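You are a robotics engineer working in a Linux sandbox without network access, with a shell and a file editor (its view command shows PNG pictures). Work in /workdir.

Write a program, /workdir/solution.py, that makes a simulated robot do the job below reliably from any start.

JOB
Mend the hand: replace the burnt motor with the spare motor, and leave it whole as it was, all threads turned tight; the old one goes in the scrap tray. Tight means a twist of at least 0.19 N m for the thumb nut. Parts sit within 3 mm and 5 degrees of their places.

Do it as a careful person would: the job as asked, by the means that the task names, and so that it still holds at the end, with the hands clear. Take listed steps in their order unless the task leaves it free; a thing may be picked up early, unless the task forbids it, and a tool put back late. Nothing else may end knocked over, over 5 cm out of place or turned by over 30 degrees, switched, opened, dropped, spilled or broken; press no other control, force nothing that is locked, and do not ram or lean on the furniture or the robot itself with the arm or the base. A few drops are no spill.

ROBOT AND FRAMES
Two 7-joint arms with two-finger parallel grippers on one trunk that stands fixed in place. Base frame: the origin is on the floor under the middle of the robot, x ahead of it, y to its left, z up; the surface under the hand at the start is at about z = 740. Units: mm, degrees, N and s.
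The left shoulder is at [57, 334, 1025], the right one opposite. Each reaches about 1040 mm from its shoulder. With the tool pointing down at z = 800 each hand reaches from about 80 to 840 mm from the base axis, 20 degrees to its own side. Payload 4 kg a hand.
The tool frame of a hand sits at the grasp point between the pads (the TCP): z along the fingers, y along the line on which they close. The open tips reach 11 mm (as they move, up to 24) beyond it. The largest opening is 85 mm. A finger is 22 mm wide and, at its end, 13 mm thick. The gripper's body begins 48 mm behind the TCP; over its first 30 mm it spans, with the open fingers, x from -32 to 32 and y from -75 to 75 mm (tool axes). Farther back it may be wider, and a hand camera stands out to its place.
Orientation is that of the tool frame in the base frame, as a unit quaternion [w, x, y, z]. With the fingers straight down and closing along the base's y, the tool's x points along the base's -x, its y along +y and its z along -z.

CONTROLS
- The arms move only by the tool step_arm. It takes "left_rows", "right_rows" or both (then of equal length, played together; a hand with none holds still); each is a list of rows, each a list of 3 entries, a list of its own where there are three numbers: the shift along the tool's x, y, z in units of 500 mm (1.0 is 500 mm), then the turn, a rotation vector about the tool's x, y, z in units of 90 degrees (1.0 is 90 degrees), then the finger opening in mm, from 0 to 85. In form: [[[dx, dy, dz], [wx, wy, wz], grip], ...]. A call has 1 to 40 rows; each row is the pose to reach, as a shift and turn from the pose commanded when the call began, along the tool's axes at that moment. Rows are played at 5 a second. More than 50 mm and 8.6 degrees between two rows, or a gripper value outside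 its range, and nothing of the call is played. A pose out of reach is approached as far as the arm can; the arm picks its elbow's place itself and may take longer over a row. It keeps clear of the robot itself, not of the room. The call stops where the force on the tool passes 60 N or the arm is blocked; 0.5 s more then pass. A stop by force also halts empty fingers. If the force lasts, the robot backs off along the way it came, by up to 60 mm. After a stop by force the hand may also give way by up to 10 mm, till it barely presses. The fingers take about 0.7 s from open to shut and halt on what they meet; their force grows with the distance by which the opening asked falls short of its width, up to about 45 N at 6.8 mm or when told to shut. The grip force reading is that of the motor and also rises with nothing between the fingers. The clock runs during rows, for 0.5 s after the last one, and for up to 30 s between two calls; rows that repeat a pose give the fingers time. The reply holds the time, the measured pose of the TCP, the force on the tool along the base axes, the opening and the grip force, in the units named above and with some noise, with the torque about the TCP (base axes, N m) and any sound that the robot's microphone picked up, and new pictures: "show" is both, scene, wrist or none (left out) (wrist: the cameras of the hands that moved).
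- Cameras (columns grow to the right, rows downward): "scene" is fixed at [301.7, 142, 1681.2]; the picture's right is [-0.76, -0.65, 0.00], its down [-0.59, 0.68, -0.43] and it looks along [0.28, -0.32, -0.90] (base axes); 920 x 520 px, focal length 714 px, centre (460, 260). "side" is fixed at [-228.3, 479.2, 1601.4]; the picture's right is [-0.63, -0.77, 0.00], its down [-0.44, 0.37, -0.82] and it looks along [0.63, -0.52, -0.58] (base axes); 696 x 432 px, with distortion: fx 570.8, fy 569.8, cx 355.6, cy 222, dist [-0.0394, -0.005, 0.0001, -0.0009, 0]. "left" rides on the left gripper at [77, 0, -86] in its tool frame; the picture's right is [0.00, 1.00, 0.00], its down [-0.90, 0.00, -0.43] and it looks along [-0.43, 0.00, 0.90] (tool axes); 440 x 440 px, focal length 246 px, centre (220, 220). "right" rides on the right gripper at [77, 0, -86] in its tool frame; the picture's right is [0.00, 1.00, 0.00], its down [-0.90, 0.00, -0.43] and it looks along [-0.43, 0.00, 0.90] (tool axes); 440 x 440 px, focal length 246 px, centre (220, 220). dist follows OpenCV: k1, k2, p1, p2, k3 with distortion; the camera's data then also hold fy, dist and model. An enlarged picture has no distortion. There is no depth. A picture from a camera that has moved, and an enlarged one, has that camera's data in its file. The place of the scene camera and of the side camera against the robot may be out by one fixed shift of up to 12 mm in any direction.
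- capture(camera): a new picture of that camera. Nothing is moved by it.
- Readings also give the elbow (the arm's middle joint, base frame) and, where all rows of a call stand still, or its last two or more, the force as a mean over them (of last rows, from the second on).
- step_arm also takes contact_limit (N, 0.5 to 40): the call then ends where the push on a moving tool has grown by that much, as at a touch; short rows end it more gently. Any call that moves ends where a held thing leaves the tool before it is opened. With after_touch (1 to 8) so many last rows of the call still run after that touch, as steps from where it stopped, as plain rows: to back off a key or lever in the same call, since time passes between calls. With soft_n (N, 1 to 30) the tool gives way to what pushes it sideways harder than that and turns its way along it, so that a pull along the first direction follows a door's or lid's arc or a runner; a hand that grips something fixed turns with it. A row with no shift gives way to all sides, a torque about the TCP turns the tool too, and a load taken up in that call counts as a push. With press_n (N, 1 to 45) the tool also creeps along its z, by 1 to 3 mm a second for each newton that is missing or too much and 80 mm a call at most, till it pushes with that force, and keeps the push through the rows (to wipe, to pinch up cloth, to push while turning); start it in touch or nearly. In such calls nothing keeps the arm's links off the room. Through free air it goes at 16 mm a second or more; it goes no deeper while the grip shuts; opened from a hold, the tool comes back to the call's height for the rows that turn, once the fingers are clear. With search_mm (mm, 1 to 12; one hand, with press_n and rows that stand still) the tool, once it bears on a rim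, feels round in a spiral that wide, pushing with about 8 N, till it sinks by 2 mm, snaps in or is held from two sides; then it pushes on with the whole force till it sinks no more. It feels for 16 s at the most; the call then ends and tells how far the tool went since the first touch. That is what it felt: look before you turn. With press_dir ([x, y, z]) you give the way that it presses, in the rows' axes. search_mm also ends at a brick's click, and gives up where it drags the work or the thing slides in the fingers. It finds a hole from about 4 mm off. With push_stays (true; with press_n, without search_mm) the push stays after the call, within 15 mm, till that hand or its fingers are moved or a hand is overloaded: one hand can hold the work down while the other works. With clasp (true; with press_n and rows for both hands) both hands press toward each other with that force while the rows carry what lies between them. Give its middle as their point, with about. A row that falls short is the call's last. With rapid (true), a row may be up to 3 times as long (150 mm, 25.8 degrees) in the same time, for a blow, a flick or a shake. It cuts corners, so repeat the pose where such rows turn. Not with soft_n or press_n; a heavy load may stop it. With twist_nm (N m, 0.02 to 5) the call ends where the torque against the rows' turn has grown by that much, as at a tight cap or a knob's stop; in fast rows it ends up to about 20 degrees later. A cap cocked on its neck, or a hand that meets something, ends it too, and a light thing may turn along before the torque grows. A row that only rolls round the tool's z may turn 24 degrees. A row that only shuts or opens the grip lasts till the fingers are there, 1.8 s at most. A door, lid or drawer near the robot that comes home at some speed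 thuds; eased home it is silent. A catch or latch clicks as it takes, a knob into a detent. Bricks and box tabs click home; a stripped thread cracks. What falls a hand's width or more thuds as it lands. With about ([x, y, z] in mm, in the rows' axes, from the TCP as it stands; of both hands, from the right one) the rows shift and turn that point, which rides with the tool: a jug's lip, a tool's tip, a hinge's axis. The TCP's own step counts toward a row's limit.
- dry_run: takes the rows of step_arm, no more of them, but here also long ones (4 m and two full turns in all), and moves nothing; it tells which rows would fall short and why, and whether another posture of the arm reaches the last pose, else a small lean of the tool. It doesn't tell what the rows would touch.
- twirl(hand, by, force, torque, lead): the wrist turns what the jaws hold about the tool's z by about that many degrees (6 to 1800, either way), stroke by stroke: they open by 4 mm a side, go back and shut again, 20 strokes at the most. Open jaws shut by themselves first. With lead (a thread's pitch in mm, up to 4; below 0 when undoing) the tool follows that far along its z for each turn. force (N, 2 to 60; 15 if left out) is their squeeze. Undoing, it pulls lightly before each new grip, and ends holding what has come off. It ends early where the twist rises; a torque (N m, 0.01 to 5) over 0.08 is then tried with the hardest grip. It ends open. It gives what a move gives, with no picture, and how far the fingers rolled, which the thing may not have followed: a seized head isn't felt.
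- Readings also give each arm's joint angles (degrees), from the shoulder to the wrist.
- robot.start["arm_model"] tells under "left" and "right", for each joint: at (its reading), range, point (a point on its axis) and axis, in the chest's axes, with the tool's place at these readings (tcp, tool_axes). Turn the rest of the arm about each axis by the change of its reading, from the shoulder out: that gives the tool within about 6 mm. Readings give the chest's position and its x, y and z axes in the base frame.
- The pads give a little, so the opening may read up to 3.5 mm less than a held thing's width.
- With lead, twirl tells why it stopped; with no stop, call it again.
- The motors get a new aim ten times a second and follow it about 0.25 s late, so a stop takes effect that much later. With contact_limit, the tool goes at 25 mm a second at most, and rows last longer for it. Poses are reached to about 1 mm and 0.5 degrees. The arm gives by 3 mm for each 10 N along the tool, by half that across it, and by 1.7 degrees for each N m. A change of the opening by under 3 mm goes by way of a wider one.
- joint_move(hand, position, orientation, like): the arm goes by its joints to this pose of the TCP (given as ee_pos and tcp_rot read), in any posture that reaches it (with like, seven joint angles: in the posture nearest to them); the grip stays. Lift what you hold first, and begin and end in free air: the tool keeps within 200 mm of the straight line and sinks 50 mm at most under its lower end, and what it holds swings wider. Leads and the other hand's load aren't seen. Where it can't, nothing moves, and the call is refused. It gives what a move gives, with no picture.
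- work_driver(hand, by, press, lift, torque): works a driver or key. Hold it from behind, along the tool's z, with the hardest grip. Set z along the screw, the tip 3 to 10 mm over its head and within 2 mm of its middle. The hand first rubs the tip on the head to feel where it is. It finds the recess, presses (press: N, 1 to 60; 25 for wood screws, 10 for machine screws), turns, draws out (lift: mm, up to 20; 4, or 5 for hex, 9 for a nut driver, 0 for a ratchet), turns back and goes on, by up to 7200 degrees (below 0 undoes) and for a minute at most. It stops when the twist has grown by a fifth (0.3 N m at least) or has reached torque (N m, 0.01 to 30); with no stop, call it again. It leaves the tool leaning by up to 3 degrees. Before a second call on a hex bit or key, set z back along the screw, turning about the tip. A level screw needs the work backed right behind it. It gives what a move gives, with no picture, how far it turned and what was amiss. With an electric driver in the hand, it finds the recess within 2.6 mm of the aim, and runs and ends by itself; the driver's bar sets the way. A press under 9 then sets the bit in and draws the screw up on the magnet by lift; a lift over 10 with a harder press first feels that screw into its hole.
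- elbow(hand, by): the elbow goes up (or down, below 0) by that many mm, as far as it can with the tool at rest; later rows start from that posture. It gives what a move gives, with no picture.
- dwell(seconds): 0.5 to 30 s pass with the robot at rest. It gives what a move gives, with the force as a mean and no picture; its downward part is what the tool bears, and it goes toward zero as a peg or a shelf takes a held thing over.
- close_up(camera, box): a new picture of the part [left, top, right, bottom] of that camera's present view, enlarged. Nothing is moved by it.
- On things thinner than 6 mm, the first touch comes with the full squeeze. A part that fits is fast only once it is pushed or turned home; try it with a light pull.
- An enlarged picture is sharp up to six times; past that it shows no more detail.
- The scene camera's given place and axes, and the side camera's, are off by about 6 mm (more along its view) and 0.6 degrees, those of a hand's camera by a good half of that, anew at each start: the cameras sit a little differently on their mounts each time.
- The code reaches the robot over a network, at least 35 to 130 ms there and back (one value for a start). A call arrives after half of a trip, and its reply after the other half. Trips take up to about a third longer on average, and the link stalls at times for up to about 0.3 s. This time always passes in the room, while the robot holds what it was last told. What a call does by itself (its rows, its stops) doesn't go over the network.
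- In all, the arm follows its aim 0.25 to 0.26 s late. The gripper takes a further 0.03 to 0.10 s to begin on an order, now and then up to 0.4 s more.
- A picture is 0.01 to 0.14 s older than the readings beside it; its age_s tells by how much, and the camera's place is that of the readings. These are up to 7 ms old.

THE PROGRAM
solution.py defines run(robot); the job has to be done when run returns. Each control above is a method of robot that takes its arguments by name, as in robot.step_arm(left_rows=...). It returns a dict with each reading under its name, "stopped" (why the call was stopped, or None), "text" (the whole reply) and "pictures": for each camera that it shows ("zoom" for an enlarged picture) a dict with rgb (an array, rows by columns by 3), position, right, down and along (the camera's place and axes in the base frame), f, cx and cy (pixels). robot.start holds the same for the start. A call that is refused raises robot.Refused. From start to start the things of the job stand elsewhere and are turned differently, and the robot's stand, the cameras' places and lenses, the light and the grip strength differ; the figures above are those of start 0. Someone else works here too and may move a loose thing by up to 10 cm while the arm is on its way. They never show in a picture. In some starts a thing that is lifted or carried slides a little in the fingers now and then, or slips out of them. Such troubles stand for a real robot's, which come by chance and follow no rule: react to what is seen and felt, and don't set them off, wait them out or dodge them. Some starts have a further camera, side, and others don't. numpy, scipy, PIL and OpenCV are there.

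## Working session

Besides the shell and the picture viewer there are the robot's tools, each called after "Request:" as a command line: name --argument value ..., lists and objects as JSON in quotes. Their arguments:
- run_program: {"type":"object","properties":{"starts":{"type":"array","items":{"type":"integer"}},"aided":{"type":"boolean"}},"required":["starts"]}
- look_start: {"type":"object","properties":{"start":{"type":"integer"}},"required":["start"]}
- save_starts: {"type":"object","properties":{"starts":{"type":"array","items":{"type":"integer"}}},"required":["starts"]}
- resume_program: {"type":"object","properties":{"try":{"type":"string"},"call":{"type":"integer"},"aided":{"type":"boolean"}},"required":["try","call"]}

Start 0 reads:
time_s: 0.0
left_ee_pos: [405.7, 216.4, 1087.1]
left_tcp_rot: [0.0, 0.0, 1.0, 0.0]
left_contact_force: [0.4, 0.4, -0.5]
left_torque: [-0.01, 0.03, 0.01]
left_width: 85.1
left_grasp_force: 0.1
left_joint angles: [-38.1, 27.2, -85.9, 89.6, 27.1, 88.5, 132.0]
left_elbow: [203.1, 455.6, 1401.9]
right_ee_pos: [479.0, -256.8, 1048.9]
right_tcp_rot: [0.0, 0.001, 1.0, 0.0]
right_contact_force: [0.5, 1.3, 0.3]
right_torque: [0.01, -0.01, -0.01]
right_width: 85.1
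right_grasp_force: 0.0
right_joint angles: [-33.6, 33.4, -73.9, 85.0, 32.0, 85.5, 139.8]
right_elbow: [241.1, -463.7, 1378.7]
chest position: [-0.1, 0.1, 1024.5]
chest axes: [[1.0, -0.0002, 0.0], [0.0002, 1.0, 0.0], [0.0, 0.0, 1.0]]
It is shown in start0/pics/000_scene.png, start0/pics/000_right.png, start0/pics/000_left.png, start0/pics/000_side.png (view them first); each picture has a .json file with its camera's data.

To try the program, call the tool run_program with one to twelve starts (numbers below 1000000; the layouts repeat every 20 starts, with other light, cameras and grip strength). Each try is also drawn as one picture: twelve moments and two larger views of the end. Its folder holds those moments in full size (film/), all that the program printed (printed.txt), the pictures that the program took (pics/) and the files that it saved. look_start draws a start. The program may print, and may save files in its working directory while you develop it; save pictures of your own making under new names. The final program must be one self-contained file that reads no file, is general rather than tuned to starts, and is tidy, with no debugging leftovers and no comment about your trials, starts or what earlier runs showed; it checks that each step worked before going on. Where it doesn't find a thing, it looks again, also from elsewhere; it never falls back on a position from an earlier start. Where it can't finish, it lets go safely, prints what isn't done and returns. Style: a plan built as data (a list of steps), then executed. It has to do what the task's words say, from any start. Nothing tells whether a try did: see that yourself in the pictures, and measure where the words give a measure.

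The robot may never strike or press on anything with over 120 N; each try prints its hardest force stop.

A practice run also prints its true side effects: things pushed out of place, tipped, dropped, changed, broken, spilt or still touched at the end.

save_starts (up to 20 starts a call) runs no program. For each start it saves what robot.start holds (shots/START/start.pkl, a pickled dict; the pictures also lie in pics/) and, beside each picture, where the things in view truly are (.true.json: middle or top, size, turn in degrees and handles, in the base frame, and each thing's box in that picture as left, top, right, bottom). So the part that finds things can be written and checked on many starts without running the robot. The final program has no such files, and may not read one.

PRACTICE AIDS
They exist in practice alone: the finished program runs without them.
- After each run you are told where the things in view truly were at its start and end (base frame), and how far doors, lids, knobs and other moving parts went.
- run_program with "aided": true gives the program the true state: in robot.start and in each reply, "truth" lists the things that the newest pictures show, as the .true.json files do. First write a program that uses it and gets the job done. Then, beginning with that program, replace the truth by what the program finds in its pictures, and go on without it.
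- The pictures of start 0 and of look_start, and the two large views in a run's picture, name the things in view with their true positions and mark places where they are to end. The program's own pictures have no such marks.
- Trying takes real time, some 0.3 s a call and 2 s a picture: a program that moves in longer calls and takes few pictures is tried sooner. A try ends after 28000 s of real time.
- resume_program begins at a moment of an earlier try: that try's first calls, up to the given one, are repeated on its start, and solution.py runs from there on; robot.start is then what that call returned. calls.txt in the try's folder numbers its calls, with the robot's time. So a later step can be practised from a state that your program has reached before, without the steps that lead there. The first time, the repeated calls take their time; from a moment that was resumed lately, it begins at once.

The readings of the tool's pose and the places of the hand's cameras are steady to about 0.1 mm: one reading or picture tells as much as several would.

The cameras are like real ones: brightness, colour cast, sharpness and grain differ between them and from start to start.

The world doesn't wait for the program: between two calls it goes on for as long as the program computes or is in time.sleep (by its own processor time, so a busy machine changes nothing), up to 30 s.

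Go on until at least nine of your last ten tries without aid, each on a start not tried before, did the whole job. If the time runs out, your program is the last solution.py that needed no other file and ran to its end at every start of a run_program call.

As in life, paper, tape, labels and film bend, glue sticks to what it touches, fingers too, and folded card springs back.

```bash
cd /workdir; ls -laR . | head -50; nproc; free -g; python3 -c "import cv2, numpy, scipy; print(cv2.__version__, numpy.__version__, scipy.__version__)"
```

```text
.:
total 16
drwxr-xr-x  4 agent agent 4096 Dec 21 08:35 .
drwxr-xr-x 22 root  root  4096 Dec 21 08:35 ..
drwxr-xr-x  2 agent agent 4096 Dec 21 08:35 pics
drwxr-xr-x  3 agent agent 4096 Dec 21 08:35 start0

./pics:
total 8
drwxr-xr-x 2 agent agent 4096 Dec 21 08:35 .
drwxr-xr-x 4 agent agent 4096 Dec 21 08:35 ..

./start0:
total 12
drwxr-xr-x 3 agent agent 4096 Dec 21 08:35 .
drwxr-xr-x 4 agent agent 4096 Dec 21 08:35 ..
drwxr-xr-x 2 agent agent 4096 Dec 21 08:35 pics

./start0/pics:
total 1536
drwxr-xr-x 2 agent agent   4096 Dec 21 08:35 .
drwxr-xr-x 3 agent agent   4096 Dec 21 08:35 ..
-rw-r--r-- 1 agent agent    195 Jan  1  1970 000_left.json
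-rw-r--r-- 1 agent agent 238713 Jan  1  1970 000_left.png
-rw-r--r-- 1 agent agent    195 Jan  1  1970 000_right.json
-rw-r--r-- 1 agent agent 243624 Jan  1  1970 000_right.png
-rw-r--r-- 1 agent agent    194 Jan  1  1970 000_scene.json
-rw-r--r-- 1 agent agent 649388 Jan  1  1970 000_scene.png
-rw-r--r-- 1 agent agent    277 Jan  1  1970 000_side.json
-rw-r--r-- 1 agent agent 406099 Jan  1  1970 000_side.png
2
               total        used        free      shared  buff/cache   available
Mem:               3           0           3           0           0           3
Swap:              0           0           0
4.12.0 2.3.5 1.16.1
```

View /workdir/start0/pics/000_scene.png

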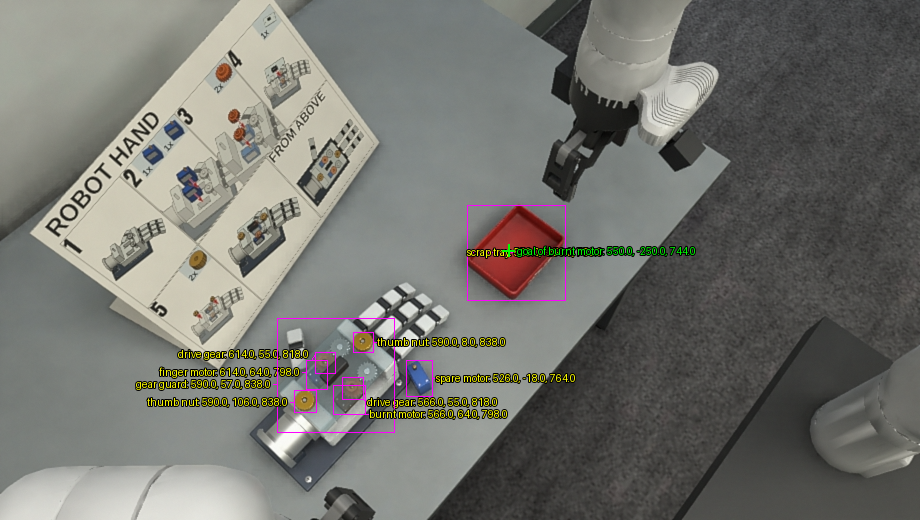

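View /workdir/start0/pics/000_right.png

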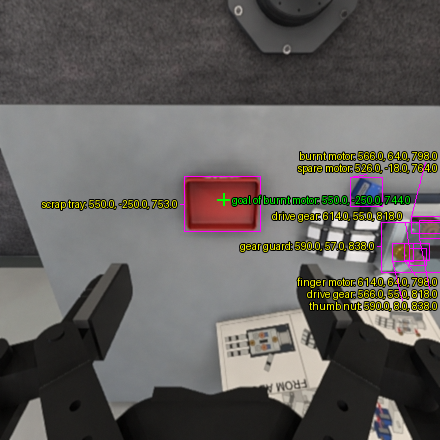

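View /workdir/start0/pics/000_left.png

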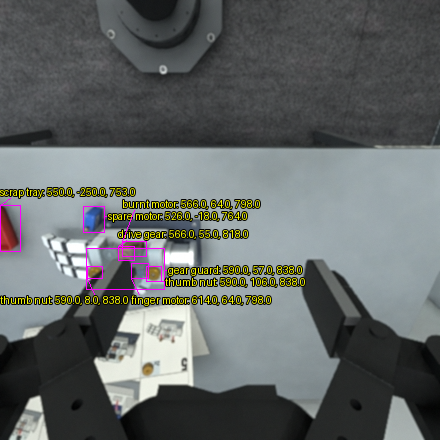

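View /workdir/start0/pics/000_side.png

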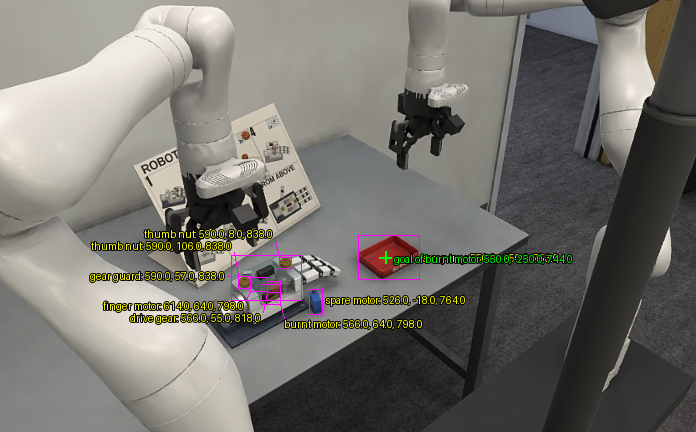

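Request:
save_starts --starts '[0,1,2,3,4,5,6,7,8,9,10,11,12,13,14,15,16,17,18,19]'

```text
shots/0: start.pkl, pics/000_scene.true.json, pics/000_right.true.json, pics/000_left.true.json, pics/000_side.true.json
shots/1: start.pkl, pics/000_scene.true.json, pics/000_right.true.json, pics/000_left.true.json, pics/000_side.true.json
shots/2: start.pkl, pics/000_scene.true.json, pics/000_right.true.json, pics/000_left.true.json, pics/000_side.true.json
shots/3: start.pkl, pics/000_scene.true.json, pics/000_right.true.json, pics/000_left.true.json, pics/000_side.true.json
shots/4: start.pkl, pics/000_scene.true.json, pics/000_right.true.json, pics/000_left.true.json, pics/000_side.true.json
shots/5: start.pkl, pics/000_scene.true.json, pics/000_right.true.json, pics/000_left.true.json, pics/000_side.true.json
shots/6: start.pkl, pics/000_scene.true.json, pics/000_right.true.json, pics/000_left.true.json, pics/000_side.true.json
shots/7: start.pkl, pics/000_scene.true.json, pics/000_right.true.json, pics/000_left.true.json, pics/000_side.true.json
shots/8: start.pkl, pics/000_scene.true.json, pics/000_right.true.json, pics/000_left.true.json, pics/000_side.true.json
shots/9: start.pkl, pics/000_scene.true.json, pics/000_right.true.json, pics/000_left.true.json, pics/000_side.true.json
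shots/10: start.pkl, pics/000_scene.true.json, pics/000_right.true.json, pics/000_left.true.json, pics/000_side.true.json
shots/11: start.pkl, pics/000_scene.true.json, pics/000_right.true.json, pics/000_left.true.json, pics/000_side.true.json
shots/12: start.pkl, pics/000_scene.true.json, pics/000_right.true.json, pics/000_left.true.json, pics/000_side.true.json
shots/13: start.pkl, pics/000_scene.true.json, pics/000_right.true.json, pics/000_left.true.json, pics/000_side.true.json
shots/14: start.pkl, pics/000_scene.true.json, pics/000_right.true.json, pics/000_left.true.json, pics/000_side.true.json
shots/15: start.pkl, pics/000_scene.true.json, pics/000_right.true.json, pics/000_left.true.json, pics/000_side.true.json
shots/16: start.pkl, pics/000_scene.true.json, pics/000_right.true.json, pics/000_left.true.json, pics/000_side.true.json
shots/17: start.pkl, pics/000_scene.true.json, pics/000_right.true.json, pics/000_left.true.json, pics/000_side.true.json
shots/18: start.pkl, pics/000_scene.true.json, pics/000_right.true.json, pics/000_left.true.json, pics/000_side.true.json
shots/19: start.pkl, pics/000_scene.true.json, pics/000_right.true.json, pics/000_left.true.json, pics/000_side.true.json
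```

```bash
cd /workdir; cat start0/pics/*.json; ls -R shots | head -40
```

```text
{"position": [329.1, 216.7, 1172.9], "right": [-0.0002, 1.0, -0.0004], "down": [0.9024, 0.0003, 0.4309], "along": [0.4309, -0.0003, -0.9024], "f": 245.9, "cx": 220.0, "cy": 220.0, "age_s": 0.045}{"position": [402.3, -256.7, 1135.4], "right": [0.0005, 1.0, 0.0001], "down": [0.9021, -0.0005, 0.4315], "along": [0.4315, -0.0001, -0.9021], "f": 245.9, "cx": 220.0, "cy": 220.0, "age_s": 0.015}{"position": [301.7, 142.0, 1681.2], "right": [-0.7574, -0.653, 0.0], "down": [-0.5899, 0.6842, -0.4289], "along": [0.28, -0.3248, -0.9034], "f": 714.3, "cx": 460.0, "cy": 260.0, "age_s": 0.025}{"position": [-228.3, 479.2, 1601.4], "right": [-0.6348, -0.7727, 0.0], "down": [-0.4447, 0.3654, -0.8177], "along": [0.6318, -0.5191, -0.5756], "f": 570.8, "cx": 355.6, "cy": 222.0, "fy": 569.8, "dist": [-0.0394, -0.005, 0.0001, -0.0009, 0], "model": "radial", "age_s": 0.013}shots:
0
1
10
11
12
13
14
15
16
17
18
19
2
3
4
5
6
7
8
9

shots/0:
pics
start.pkl

shots/0/pics:
000_left.json
000_left.png
000_left.true.json
000_right.json
000_right.png
000_right.true.json
000_scene.json
000_scene.png
000_scene.true.json
000_side.json
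000_side.png
000_side.true.json
```

```bash
cd /workdir; cat shots/0/pics/000_scene.true.json; echo; python3 -c "
import pickle
d=pickle.load(open('shots/0/start.pkl','rb'))
for k,v in d.items():
    if k=='pictures':
        for c,p in v.items(): print(c,{a:(b if a!='rgb' else b.shape) for a,b in p.items()})
    else: print(k,':',v)
"
```

```text
{"time_s": 0.0, "things": [{"name": "finger motor", "centre": [614.0, 64.0, 798.0], "size": [34.0, 18.0, 48.0], "yaw": -90.0, "tilt": 0, "foot_top_z": [774.0, 821.0], "box": [306, 360, 327, 389]}, {"name": "spare motor", "centre": [526.0, -18.0, 764.0], "size": [34.0, 18.0, 48.0], "yaw": -18.0, "tilt": 0, "foot_top_z": [740.0, 787.0], "box": [406, 360, 432, 396]}, {"name": "drive gear", "centre": [566.0, 55.0, 818.0], "size": [25.0, 24.0, 12.0], "yaw": -90.0, "tilt": 0, "foot_top_z": [812.0, 824.0], "box": [342, 377, 363, 399]}, {"name": "drive gear", "centre": [614.0, 55.0, 818.0], "size": [25.0, 24.0, 12.0], "yaw": -90.0, "tilt": 0, "foot_top_z": [812.0, 824.0], "box": [315, 352, 335, 373]}, {"name": "gear guard", "centre": [590.0, 57.0, 838.0], "size": [122.0, 84.0, 22.0], "yaw": -90.0, "tilt": 0, "foot_top_z": [827.0, 849.0], "box": [277, 318, 394, 432]}, {"name": "thumb nut", "centre": [590.0, 106.0, 838.0], "size": [23.0, 22.0, 14.0], "yaw": -90.0, "tilt": 0, "foot_top_z": [831.0, 845.0], "box": [294, 390, 316, 412]}, {"name": "thumb nut", "centre": [590.0, 8.0, 838.0], "size": [23.0, 22.0, 14.0], "yaw": -90.0, "tilt": 0, "foot_top_z": [831.0, 845.0], "box": [353, 332, 373, 352]}, {"name": "burnt motor", "centre": [566.0, 64.0, 798.0], "size": [34.0, 18.0, 48.0], "yaw": -90.0, "tilt": 0, "foot_top_z": [774.0, 821.0], "box": [333, 385, 365, 414]}, {"name": "scrap tray", "top": [550.0, -250.0, 744.0], "size": [112.0, 82.0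], "yaw": -90.0}, {"name": "scrap tray", "centre": [550.0, -250.0, 753.0], "size": [120.0, 90.0, 26.0], "yaw": -90.0, "tilt": 0, "foot_top_z": [740.0, 766.0], "box": [467, 205, 565, 300]}]}
stopped : None
text : time_s: 0.0
left_ee_pos: [405.7, 216.4, 1087.1]
left_tcp_rot: [0.0, 0.0, 1.0, 0.0]
left_contact_force: [0.4, 0.4, -0.5]
left_torque: [-0.01, 0.03, 0.01]
left_width: 85.1
left_grasp_force: 0.1
left_joint angles: [-38.1, 27.2, -85.9, 89.6, 27.1, 88.5, 132.0]
left_elbow: [203.1, 455.6, 1401.9]
right_ee_pos: [479.0, -256.8, 1048.9]
right_tcp_rot: [0.0, 0.001, 1.0, 0.0]
right_contact_force: [0.5, 1.3, 0.3]
right_torque: [0.01, -0.01, -0.01]
right_width: 85.1
right_grasp_force: 0.0
right_joint angles: [-33.6, 33.4, -73.9, 85.0, 32.0, 85.5, 139.8]
right_elbow: [241.1, -463.7, 1378.7]
chest position: [-0.1, 0.1, 1024.5]
chest axes: [[1.0, -0.0002, 0.0], [0.0002, 1.0, 0.0], [0.0, 0.0, 1.0]]
time_s : 0.0
left_ee_pos : [405.7, 216.4, 1087.1]
left_tcp_rot : [0.0, 0.0, 1.0, 0.0]
left_contact_force : [0.4, 0.4, -0.5]
left_torque : [-0.01, 0.03, 0.01]
left_width : 85.1
left_grasp_force : 0.1
left_joint angles : [-38.1, 27.2, -85.9, 89.6, 27.1, 88.5, 132.0]
left_elbow : [203.1, 455.6, 1401.9]
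right_ee_pos : [479.0, -256.8, 1048.9]
right_tcp_rot : [0.0, 0.001, 1.0, 0.0]
right_contact_force : [0.5, 1.3, 0.3]
right_torque : [0.01, -0.01, -0.01]
right_width : 85.1
right_grasp_force : 0.0
right_joint angles : [-33.6, 33.4, -73.9, 85.0, 32.0, 85.5, 139.8]
right_elbow : [241.1, -463.7, 1378.7]
chest position : [-0.1, 0.1, 1024.5]
chest axes : [[1.0, -0.0002, 0.0], [0.0002, 1.0, 0.0], [0.0, 0.0, 1.0]]
scene {'position': array([ 301.7,  142. , 1681.2]), 'right': array([-0.7574, -0.653 ,  0.    ]), 'down': array([-0.5899,  0.6842, -0.4289]), 'along': array([ 0.28  , -0.3248, -0.9034]), 'f': 714.3, 'cx': 460.0, 'cy': 260.0, 'age_s': 0.025, 'rgb': (520, 920, 3)}
right {'position': array([ 402.3, -256.7, 1135.4]), 'right': array([5.e-04, 1.e+00, 1.e-04]), 'down': array([ 9.021e-01, -5.000e-04,  4.315e-01]), 'along': array([ 4.315e-01, -1.000e-04, -9.021e-01]), 'f': 245.9, 'cx': 220.0, 'cy': 220.0, 'age_s': 0.015, 'rgb': (440, 440, 3)}
left {'position': array([ 329.1,  216.7, 1172.9]), 'right': array([-2.e-04,  1.e+00, -4.e-04]), 'down': array([9.024e-01, 3.000e-04, 4.309e-01]), 'along': array([ 4.309e-01, -3.000e-04, -9.024e-01]), 'f': 245.9, 'cx': 220.0, 'cy': 220.0, 'age_s': 0.045, 'rgb': (440, 440, 3)}
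side {'position': array([-228.3,  479.2, 1601.4]), 'right': array([-0.6348, -0.7727,  0.    ]), 'down': array([-0.4447,  0.3654, -0.8177]), 'along': array([ 0.6318, -0.5191, -0.5756]), 'f': 570.8, 'cx': 355.6, 'cy': 222.0, 'fy': 569.8, 'dist': array([-0.0394, -0.005 ,  0.0001, -0.0009,  0.    ]), 'model': 'radial', 'age_s': 0.013, 'rgb': (432, 696, 3)}
arm_model : {'left': {'at': [-38.14, 27.21, -85.9, 89.58, 27.14, 88.5, 132.0], 'range': [[-175.0, 175.0], [-126.0, 126.0], [-175.0, 175.0], [2.0, 145.0], [-175.0, 175.0], [-117.0, 117.0], [-175.0, 175.0]], 'point': [[60.0, 330.0, -128.4], [56.7, 334.2, 0.0], [128.4, 398.6, 187.1], [199.9, 454.2, 377.1], [335.1, 295.5, 374.6], [405.8, 216.6, 371.8], [405.6, 216.5, 204.3]], 'axis': [[0.0, 0.0, -1.0], [-0.6176, 0.7865, 0.0], [0.3596, 0.2824, 0.8894], [0.6535, 0.6042, -0.456], [0.6687, -0.7431, -0.0262], [0.7433, 0.6689, -0.0001], [-0.0001, 0.0, -1.0]], 'slides': [False, False, False, False, False, False, False], 'tcp': [405.6, 216.5, 62.3], 'tool_axes': [[-1.0, 0.0002, 0.0001], [0.0002, 1.0, 0.0], [-0.0001, 0.0, -1.0]]}, 'right': {'at': [-33.6, 33.37, -73.94, 84.95, 32.03, 85.47, 139.78], 'range': [[-175.0, 175.0], [-126.0, 126.0], [-175.0, 175.0], [2.0, 145.0], [-175.0, 175.0], [-117.0, 117.0], [-175.0, 175.0]], 'point': [[60.0, -330.0, -128.4], [57.0, -334.5, 0.0], [149.9, -403.8, 175.7], [243.0, -463.5, 354.8], [398.4, -325.2, 341.9], [479.0, -256.9, 333.6], [479.0, -256.7, 166.1]], 'axis': [[0.0, 0.0, 1.0], [0.5534, 0.8329, 0.0], [-0.4581, 0.3044, -0.8352], [-0.5154, 0.6746, 0.5285], [-0.7617, -0.6432, 0.0781], [-0.6451, 0.7641, -0.0002], [-0.0007, -0.0004, 1.0]], 'slides': [False, False, False, False, False, False, False], 'tcp': [479.1, -256.7, 24.1], 'tool_axes': [[-1.0, 0.0008, -0.0007], [0.0008, 1.0, 0.0004], [0.0007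, 0.0004, -1.0]]}}
```

```bash
cd /workdir; python3 -c "
import json,pickle
for s in range(20):
    d=pickle.load(open(f'shots/{s}/start.pkl','rb'))
    t=json.load(open(f'shots/{s}/pics/000_scene.true.json'))
    print(s,list(d['pictures']),d['left_ee_pos'],d['right_ee_pos'],d['pictures']['scene']['position'],d['pictures']['scene']['f'],d['pictures']['scene']['rgb'].shape,d['pictures']['left']['f'],d['pictures']['left']['rgb'].shape)
    print('   ',json.dumps(t)[:100])
"
```

```text
0 ['scene', 'right', 'left', 'side'] [405.7, 216.4, 1087.1] [479.0, -256.8, 1048.9] [ 301.7  142.  1681.2] 714.3 (520, 920, 3) 245.9 (440, 440, 3)
    {"time_s": 0.0, "things": [{"name": "finger motor", "centre": [614.0, 64.0, 798.0], "size": [34.0, 1
1 ['scene', 'right', 'left', 'side'] [449.0, 306.9, 1104.5] [453.8, -71.3, 1104.8] [ 296.6  221.2 1678.6] 714.3 (520, 920, 3) 245.9 (440, 440, 3)
    {"time_s": 0.0, "things": [{"name": "finger motor", "centre": [614.0, 164.0, 798.0], "size": [34.0, 
2 ['scene', 'right', 'left', 'side'] [421.8, 183.1, 1109.6] [437.6, -141.0, 1121.8] [ 752.6  -79.5 1718.4] 640.3 (520, 920, 3) 245.9 (440, 440, 3)
    {"time_s": 0.0, "things": [{"name": "finger motor", "centre": [564.0, 114.0, 798.0], "size": [34.0, 
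3 ['scene', 'right', 'left', 'side'] [493.2, 228.1, 1043.5] [520.3, -156.4, 1039.9] [ 381.9  160.7 1693. ] 714.3 (520, 920, 3) 245.9 (440, 440, 3)
    {"time_s": 0.0, "things": [{"name": "finger motor", "centre": [614.0, 114.0, 798.0], "size": [34.0, 
4 ['scene', 'right', 'left', 'side'] [425.9, 337.8, 1094.1] [454.1, -69.7, 1044.7] [ 126.2  359.  2028.1] 714.3 (520, 920, 3) 245.9 (440, 440, 3)
    {"time_s": 0.0, "things": [{"name": "finger motor", "centre": [514.0, 164.0, 798.0], "size": [34.0, 
5 ['scene', 'right', 'left', 'side'] [465.7, 280.3, 1094.1] [441.9, -127.7, 1042.7] [ 485.9 -175.5 1691.5] 714.3 (520, 920, 3) 245.9 (440, 440, 3)
    {"time_s": 0.0, "things": [{"name": "finger motor", "centre": [714.0, 164.0, 798.0], "size": [34.0, 
6 ['scene', 'right', 'left', 'side'] [468.0, 276.0, 1104.1] [447.5, -105.2, 1070.8] [ 374.1  194.4 1693. ] 648.6 (520, 920, 3) 245.9 (440, 440, 3)
    {"time_s": 0.0, "things": [{"name": "finger motor", "centre": [614.0, 114.0, 798.0], "size": [34.0, 
7 ['scene', 'right', 'left', 'side'] [490.7, 389.7, 1077.1] [445.1, -115.1, 1074.3] [ 332.7  194.1 1722.4] 667.3 (520, 920, 3) 245.9 (440, 440, 3)
    {"time_s": 0.0, "things": [{"name": "finger motor", "centre": [564.0, 164.0, 798.0], "size": [34.0, 
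8 ['scene', 'right', 'left', 'side'] [425.7, 173.8, 1116.3] [416.2, -195.8, 1084.7] [ 455.6 -282.9 1715.4] 543.7 (520, 920, 3) 245.9 (440, 440, 3)
    {"time_s": 0.0, "things": [{"name": "finger motor", "centre": [614.0, 14.0, 798.0], "size": [34.0, 1
9 ['scene', 'right', 'left', 'side'] [474.4, 265.2, 1044.9] [434.0, -151.7, 1076.3] [ 403.7 -178.7 1711. ] 667.3 (520, 920, 3) 245.9 (440, 440, 3)
    {"time_s": 0.0, "things": [{"name": "finger motor", "centre": [564.0, 114.0, 798.0], "size": [34.0, 
10 ['scene', 'right', 'left', 'side'] [437.6, 142.0, 1122.1] [412.7, -203.1, 1093.4] [ 311.1 -353.2 2070.2] 699.4 (520, 920, 3) 245.9 (440, 440, 3)
    {"time_s": 0.0, "things": [{"name": "finger motor", "centre": [664.0, 14.0, 798.0], "size": [34.0, 1
11 ['scene', 'right', 'left', 'side'] [424.9, 175.6, 1125.1] [399.6, -227.3, 1102.8] [ 365.    82.2 1718.4] 714.3 (520, 920, 3) 245.9 (440, 440, 3)
    {"time_s": 0.0, "things": [{"name": "finger motor", "centre": [614.0, 14.0, 798.0], "size": [34.0, 1
12 ['scene', 'right', 'left', 'side'] [427.1, 170.1, 1119.2] [504.3, -202.3, 1038.5] [ 303.3  131.5 1741.4] 714.3 (520, 920, 3) 245.9 (440, 440, 3)
    {"time_s": 0.0, "things": [{"name": "finger motor", "centre": [614.0, 14.0, 798.0], "size": [34.0, 1
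13 ['scene', 'right', 'left', 'side'] [504.1, 288.2, 1051.2] [443.9, -120.0, 1078.6] [ 424.9   13.7 1776.5] 546.8 (520, 920, 3) 245.9 (440, 440, 3)
    {"time_s": 0.0, "things": [{"name": "finger motor", "centre": [564.0, 164.0, 798.0], "size": [34.0, 
14 ['scene', 'right', 'left', 'side'] [477.4, 259.6, 1028.2] [442.5, -125.0, 1080.0] [ 623.5    8.5 1785.3] 714.3 (520, 920, 3) 245.9 (440, 440, 3)
    {"time_s": 0.0, "things": [{"name": "finger motor", "centre": [514.0, 64.0, 798.0], "size": [34.0, 1
15 ['scene', 'right', 'left', 'side'] [445.1, 312.7, 1119.2] [375.7, -16.4, 1075.2] [ 182.4  -20.3 1741.9] 512.2 (520, 920, 3) 245.9 (440, 440, 3)
    {"time_s": 0.0, "things": [{"name": "finger motor", "centre": [514.0, 214.0, 798.0], "size": [34.0, 
16 ['scene', 'right', 'left', 'side'] [445.5, 311.4, 1088.5] [374.2, -37.5, 1092.8] [ 195.1  -73.5 2091.3] 714.3 (520, 920, 3) 245.9 (440, 440, 3)
    {"time_s": 0.0, "things": [{"name": "finger motor", "centre": [514.0, 164.0, 798.0], "size": [34.0, 
17 ['scene', 'right', 'left', 'side'] [461.7, 286.6, 1025.9] [375.4, -26.3, 1112.3] [ 432.2   68.3 1726.8] 714.3 (520, 920, 3) 245.9 (440, 440, 3)
    {"time_s": 0.0, "things": [{"name": "finger motor", "centre": [664.0, 214.0, 798.0], "size": [34.0, 
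18 ['scene', 'right', 'left', 'side'] [500.3, 212.4, 1047.1] [366.3, -85.7, 1134.1] [ 553.6  357.  1731.3] 694.7 (520, 920, 3) 245.9 (440, 440, 3)
    {"time_s": 0.0, "things": [{"name": "finger motor", "centre": [714.0, 114.0, 798.0], "size": [34.0, 
19 ['scene', 'right', 'left', 'side'] [514.0, 176.0, 1035.6] [435.5, -147.0, 1048.3] [ 510.2   56.9 1750.2] 714.3 (520, 920, 3) 245.9 (440, 440, 3)
    {"time_s": 0.0, "things": [{"name": "finger motor", "centre": [614.0, 64.0, 798.0], "size": [34.0, 1
```

```bash
cd /workdir; cat > dump.py <<'E'
import json,pickle,glob
for s in range(20):
    things={}
    for f in glob.glob(f'shots/{s}/pics/*.true.json'):
        for t in json.load(open(f))['things']:
            if 'centre' in t:
                things[(t['name'],tuple(t['centre']))]=t
    print(s, ' | '.join(f"{k[0]} {[int(x) for x in k[1]]} {t['yaw']:.0f}" for k,t in sorted(things.items()) if k[0] not in('drive gear',)))
E
python3 dump.py
python3 -c "
from PIL import Image
import pickle
for g in range(5):
    W=Image.new('RGB',(1840,1040))
    for i in range(4):
        d=pickle.load(open(f'shots/{g*4+i}/start.pkl','rb'))
        W.paste(Image.fromarray(d['pictures']['scene']['rgb']),((i%2)*920,(i//2)*520))
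    W.save(f'/tmp/m{g}.png')
"
```

```text
0 burnt motor [566, 64, 798] -90 | finger motor [614, 64, 798] -90 | gear guard [590, 57, 838] -90 | scrap tray [550, -250, 753] -90 | spare motor [526, -18, 764] -18 | thumb nut [590, 8, 838] -90 | thumb nut [590, 106, 838] -90
1 burnt motor [566, 164, 798] -90 | finger motor [614, 164, 798] -90 | gear guard [590, 157, 838] -90 | scrap tray [550, -150, 753] -90 | spare motor [554, 348, 764] -171 | thumb nut [590, 108, 838] -90 | thumb nut [590, 206, 838] -90
2 burnt motor [516, 114, 798] -90 | finger motor [564, 114, 798] -90 | gear guard [540, 107, 838] -90 | scrap tray [500, -200, 753] -90 | spare motor [395, 362, 764] 126 | thumb nut [540, 58, 838] -90 | thumb nut [540, 156, 838] -90
3 burnt motor [566, 114, 798] -90 | finger motor [614, 114, 798] -90 | gear guard [590, 107, 838] -90 | leaflet [826, 31, 873] -104 | scrap tray [550, -200, 753] -90 | spare motor [451, 33, 764] -54 | thumb nut [590, 58, 838] -90 | thumb nut [590, 156, 838] -90
4 burnt motor [466, 164, 798] -90 | finger motor [514, 164, 798] -90 | gear guard [490, 157, 838] -90 | scrap tray [450, -150, 753] -90 | spare motor [427, 358, 764] -157 | thumb nut [490, 108, 838] -90 | thumb nut [490, 206, 838] -90
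5 burnt motor [666, 164, 798] -90 | finger motor [714, 164, 798] -90 | gear guard [690, 157, 838] -90 | scrap tray [650, -150, 753] -90 | spare motor [784, 319, 764] -30 | thumb nut [690, 108, 838] -90 | thumb nut [690, 206, 838] -90
6 burnt motor [566, 114, 798] -90 | finger motor [614, 114, 798] -90 | gear guard [590, 107, 838] -90 | scrap tray [550, -200, 753] -90 | spare motor [721, 205, 764] 86 | thumb nut [590, 58, 838] -90 | thumb nut [590, 156, 838] -90
7 burnt motor [516, 164, 798] -90 | finger motor [564, 164, 798] -90 | gear guard [540, 157, 838] -90 | scrap tray [500, -150, 753] -90 | spare motor [418, 152, 764] -18 | thumb nut [540, 108, 838] -90 | thumb nut [540, 206, 838] -90
8 burnt motor [566, 14, 798] -90 | finger motor [614, 14, 798] -90 | gear guard [590, 7, 838] -90 | scrap tray [550, -300, 753] -90 | spare motor [602, 180, 764] 163 | thumb nut [590, -42, 838] -90 | thumb nut [590, 56, 838] -90
9 burnt motor [516, 114, 798] -90 | finger motor [564, 114, 798] -90 | gear guard [540, 107, 838] -90 | scrap tray [500, -200, 753] -90 | spare motor [661, 237, 764] 88 | thumb nut [540, 58, 838] -90 | thumb nut [540, 156, 838] -90
10 burnt motor [616, 14, 798] -90 | finger motor [664, 14, 798] -90 | gear guard [640, 7, 838] -90 | scrap tray [600, -300, 753] -90 | spare motor [625, 174, 764] 170 | thumb nut [640, -42, 838] -90 | thumb nut [640, 56, 838] -90
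11 burnt motor [566, 14, 798] -90 | finger motor [614, 14, 798] -90 | gear guard [590, 7, 838] -90 | scrap tray [550, -300, 753] -90 | spare motor [467, 60, 764] -57 | thumb nut [590, -42, 838] -90 | thumb nut [590, 56, 838] -90
12 burnt motor [566, 14, 798] -90 | finger motor [614, 14, 798] -90 | gear guard [590, 7, 838] -90 | scrap tray [550, -300, 753] -90 | spare motor [777, 118, 764] 174 | thumb nut [590, -42, 838] -90 | thumb nut [590, 56, 838] -90
13 burnt motor [516, 164, 798] -90 | finger motor [564, 164, 798] -90 | gear guard [540, 157, 838] -90 | leaflet [882, 230, 873] -69 | scrap tray [500, -150, 753] -90 | spare motor [446, 92, 764] -148 | thumb nut [540, 108, 838] -90 | thumb nut [540, 206, 838] -90
14 burnt motor [466, 64, 798] -90 | finger motor [514, 64, 798] -90 | gear guard [490, 57, 838] -90 | leaflet [788, -78, 873] -70 | scrap tray [373, 58, 753] -180 | spare motor [361, 238, 764] -44 | thumb nut [490, 8, 838] -90 | thumb nut [490, 106, 838] -90
15 burnt motor [466, 214, 798] -90 | finger motor [514, 214, 798] -90 | gear guard [490, 207, 838] -90 | leaflet [770, 273, 873] -69 | scrap tray [450, -100, 753] -90 | spare motor [370, 488, 764] -168 | thumb nut [490, 158, 838] -90 | thumb nut [490, 256, 838] -90
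16 burnt motor [466, 164, 798] -90 | finger motor [514, 164, 798] -90 | gear guard [490, 157, 838] -90 | scrap tray [450, -150, 753] -90 | spare motor [627, 349, 764] 175 | thumb nut [490, 108, 838] -90 | thumb nut [490, 206, 838] -90
17 burnt motor [616, 214, 798] -90 | finger motor [664, 214, 798] -90 | gear guard [640, 207, 838] -90 | scrap tray [600, -100, 753] -90 | spare motor [639, 422, 764] -87 | thumb nut [640, 158, 838] -90 | thumb nut [640, 256, 838] -90
18 burnt motor [666, 114, 798] -90 | finger motor [714, 114, 798] -90 | gear guard [690, 107, 838] -90 | spare motor [823, 369, 764] -133 | thumb nut [690, 58, 838] -90 | thumb nut [690, 156, 838] -90
19 burnt motor [566, 64, 798] -90 | finger motor [614, 64, 798] -90 | gear guard [590, 57, 838] -90 | leaflet [859, 36, 873] -97 | scrap tray [550, -250, 753] -90 | spare motor [702, 125, 764] -102 | thumb nut [590, 8, 838] -90 | thumb nut [590, 106, 838] -90
```

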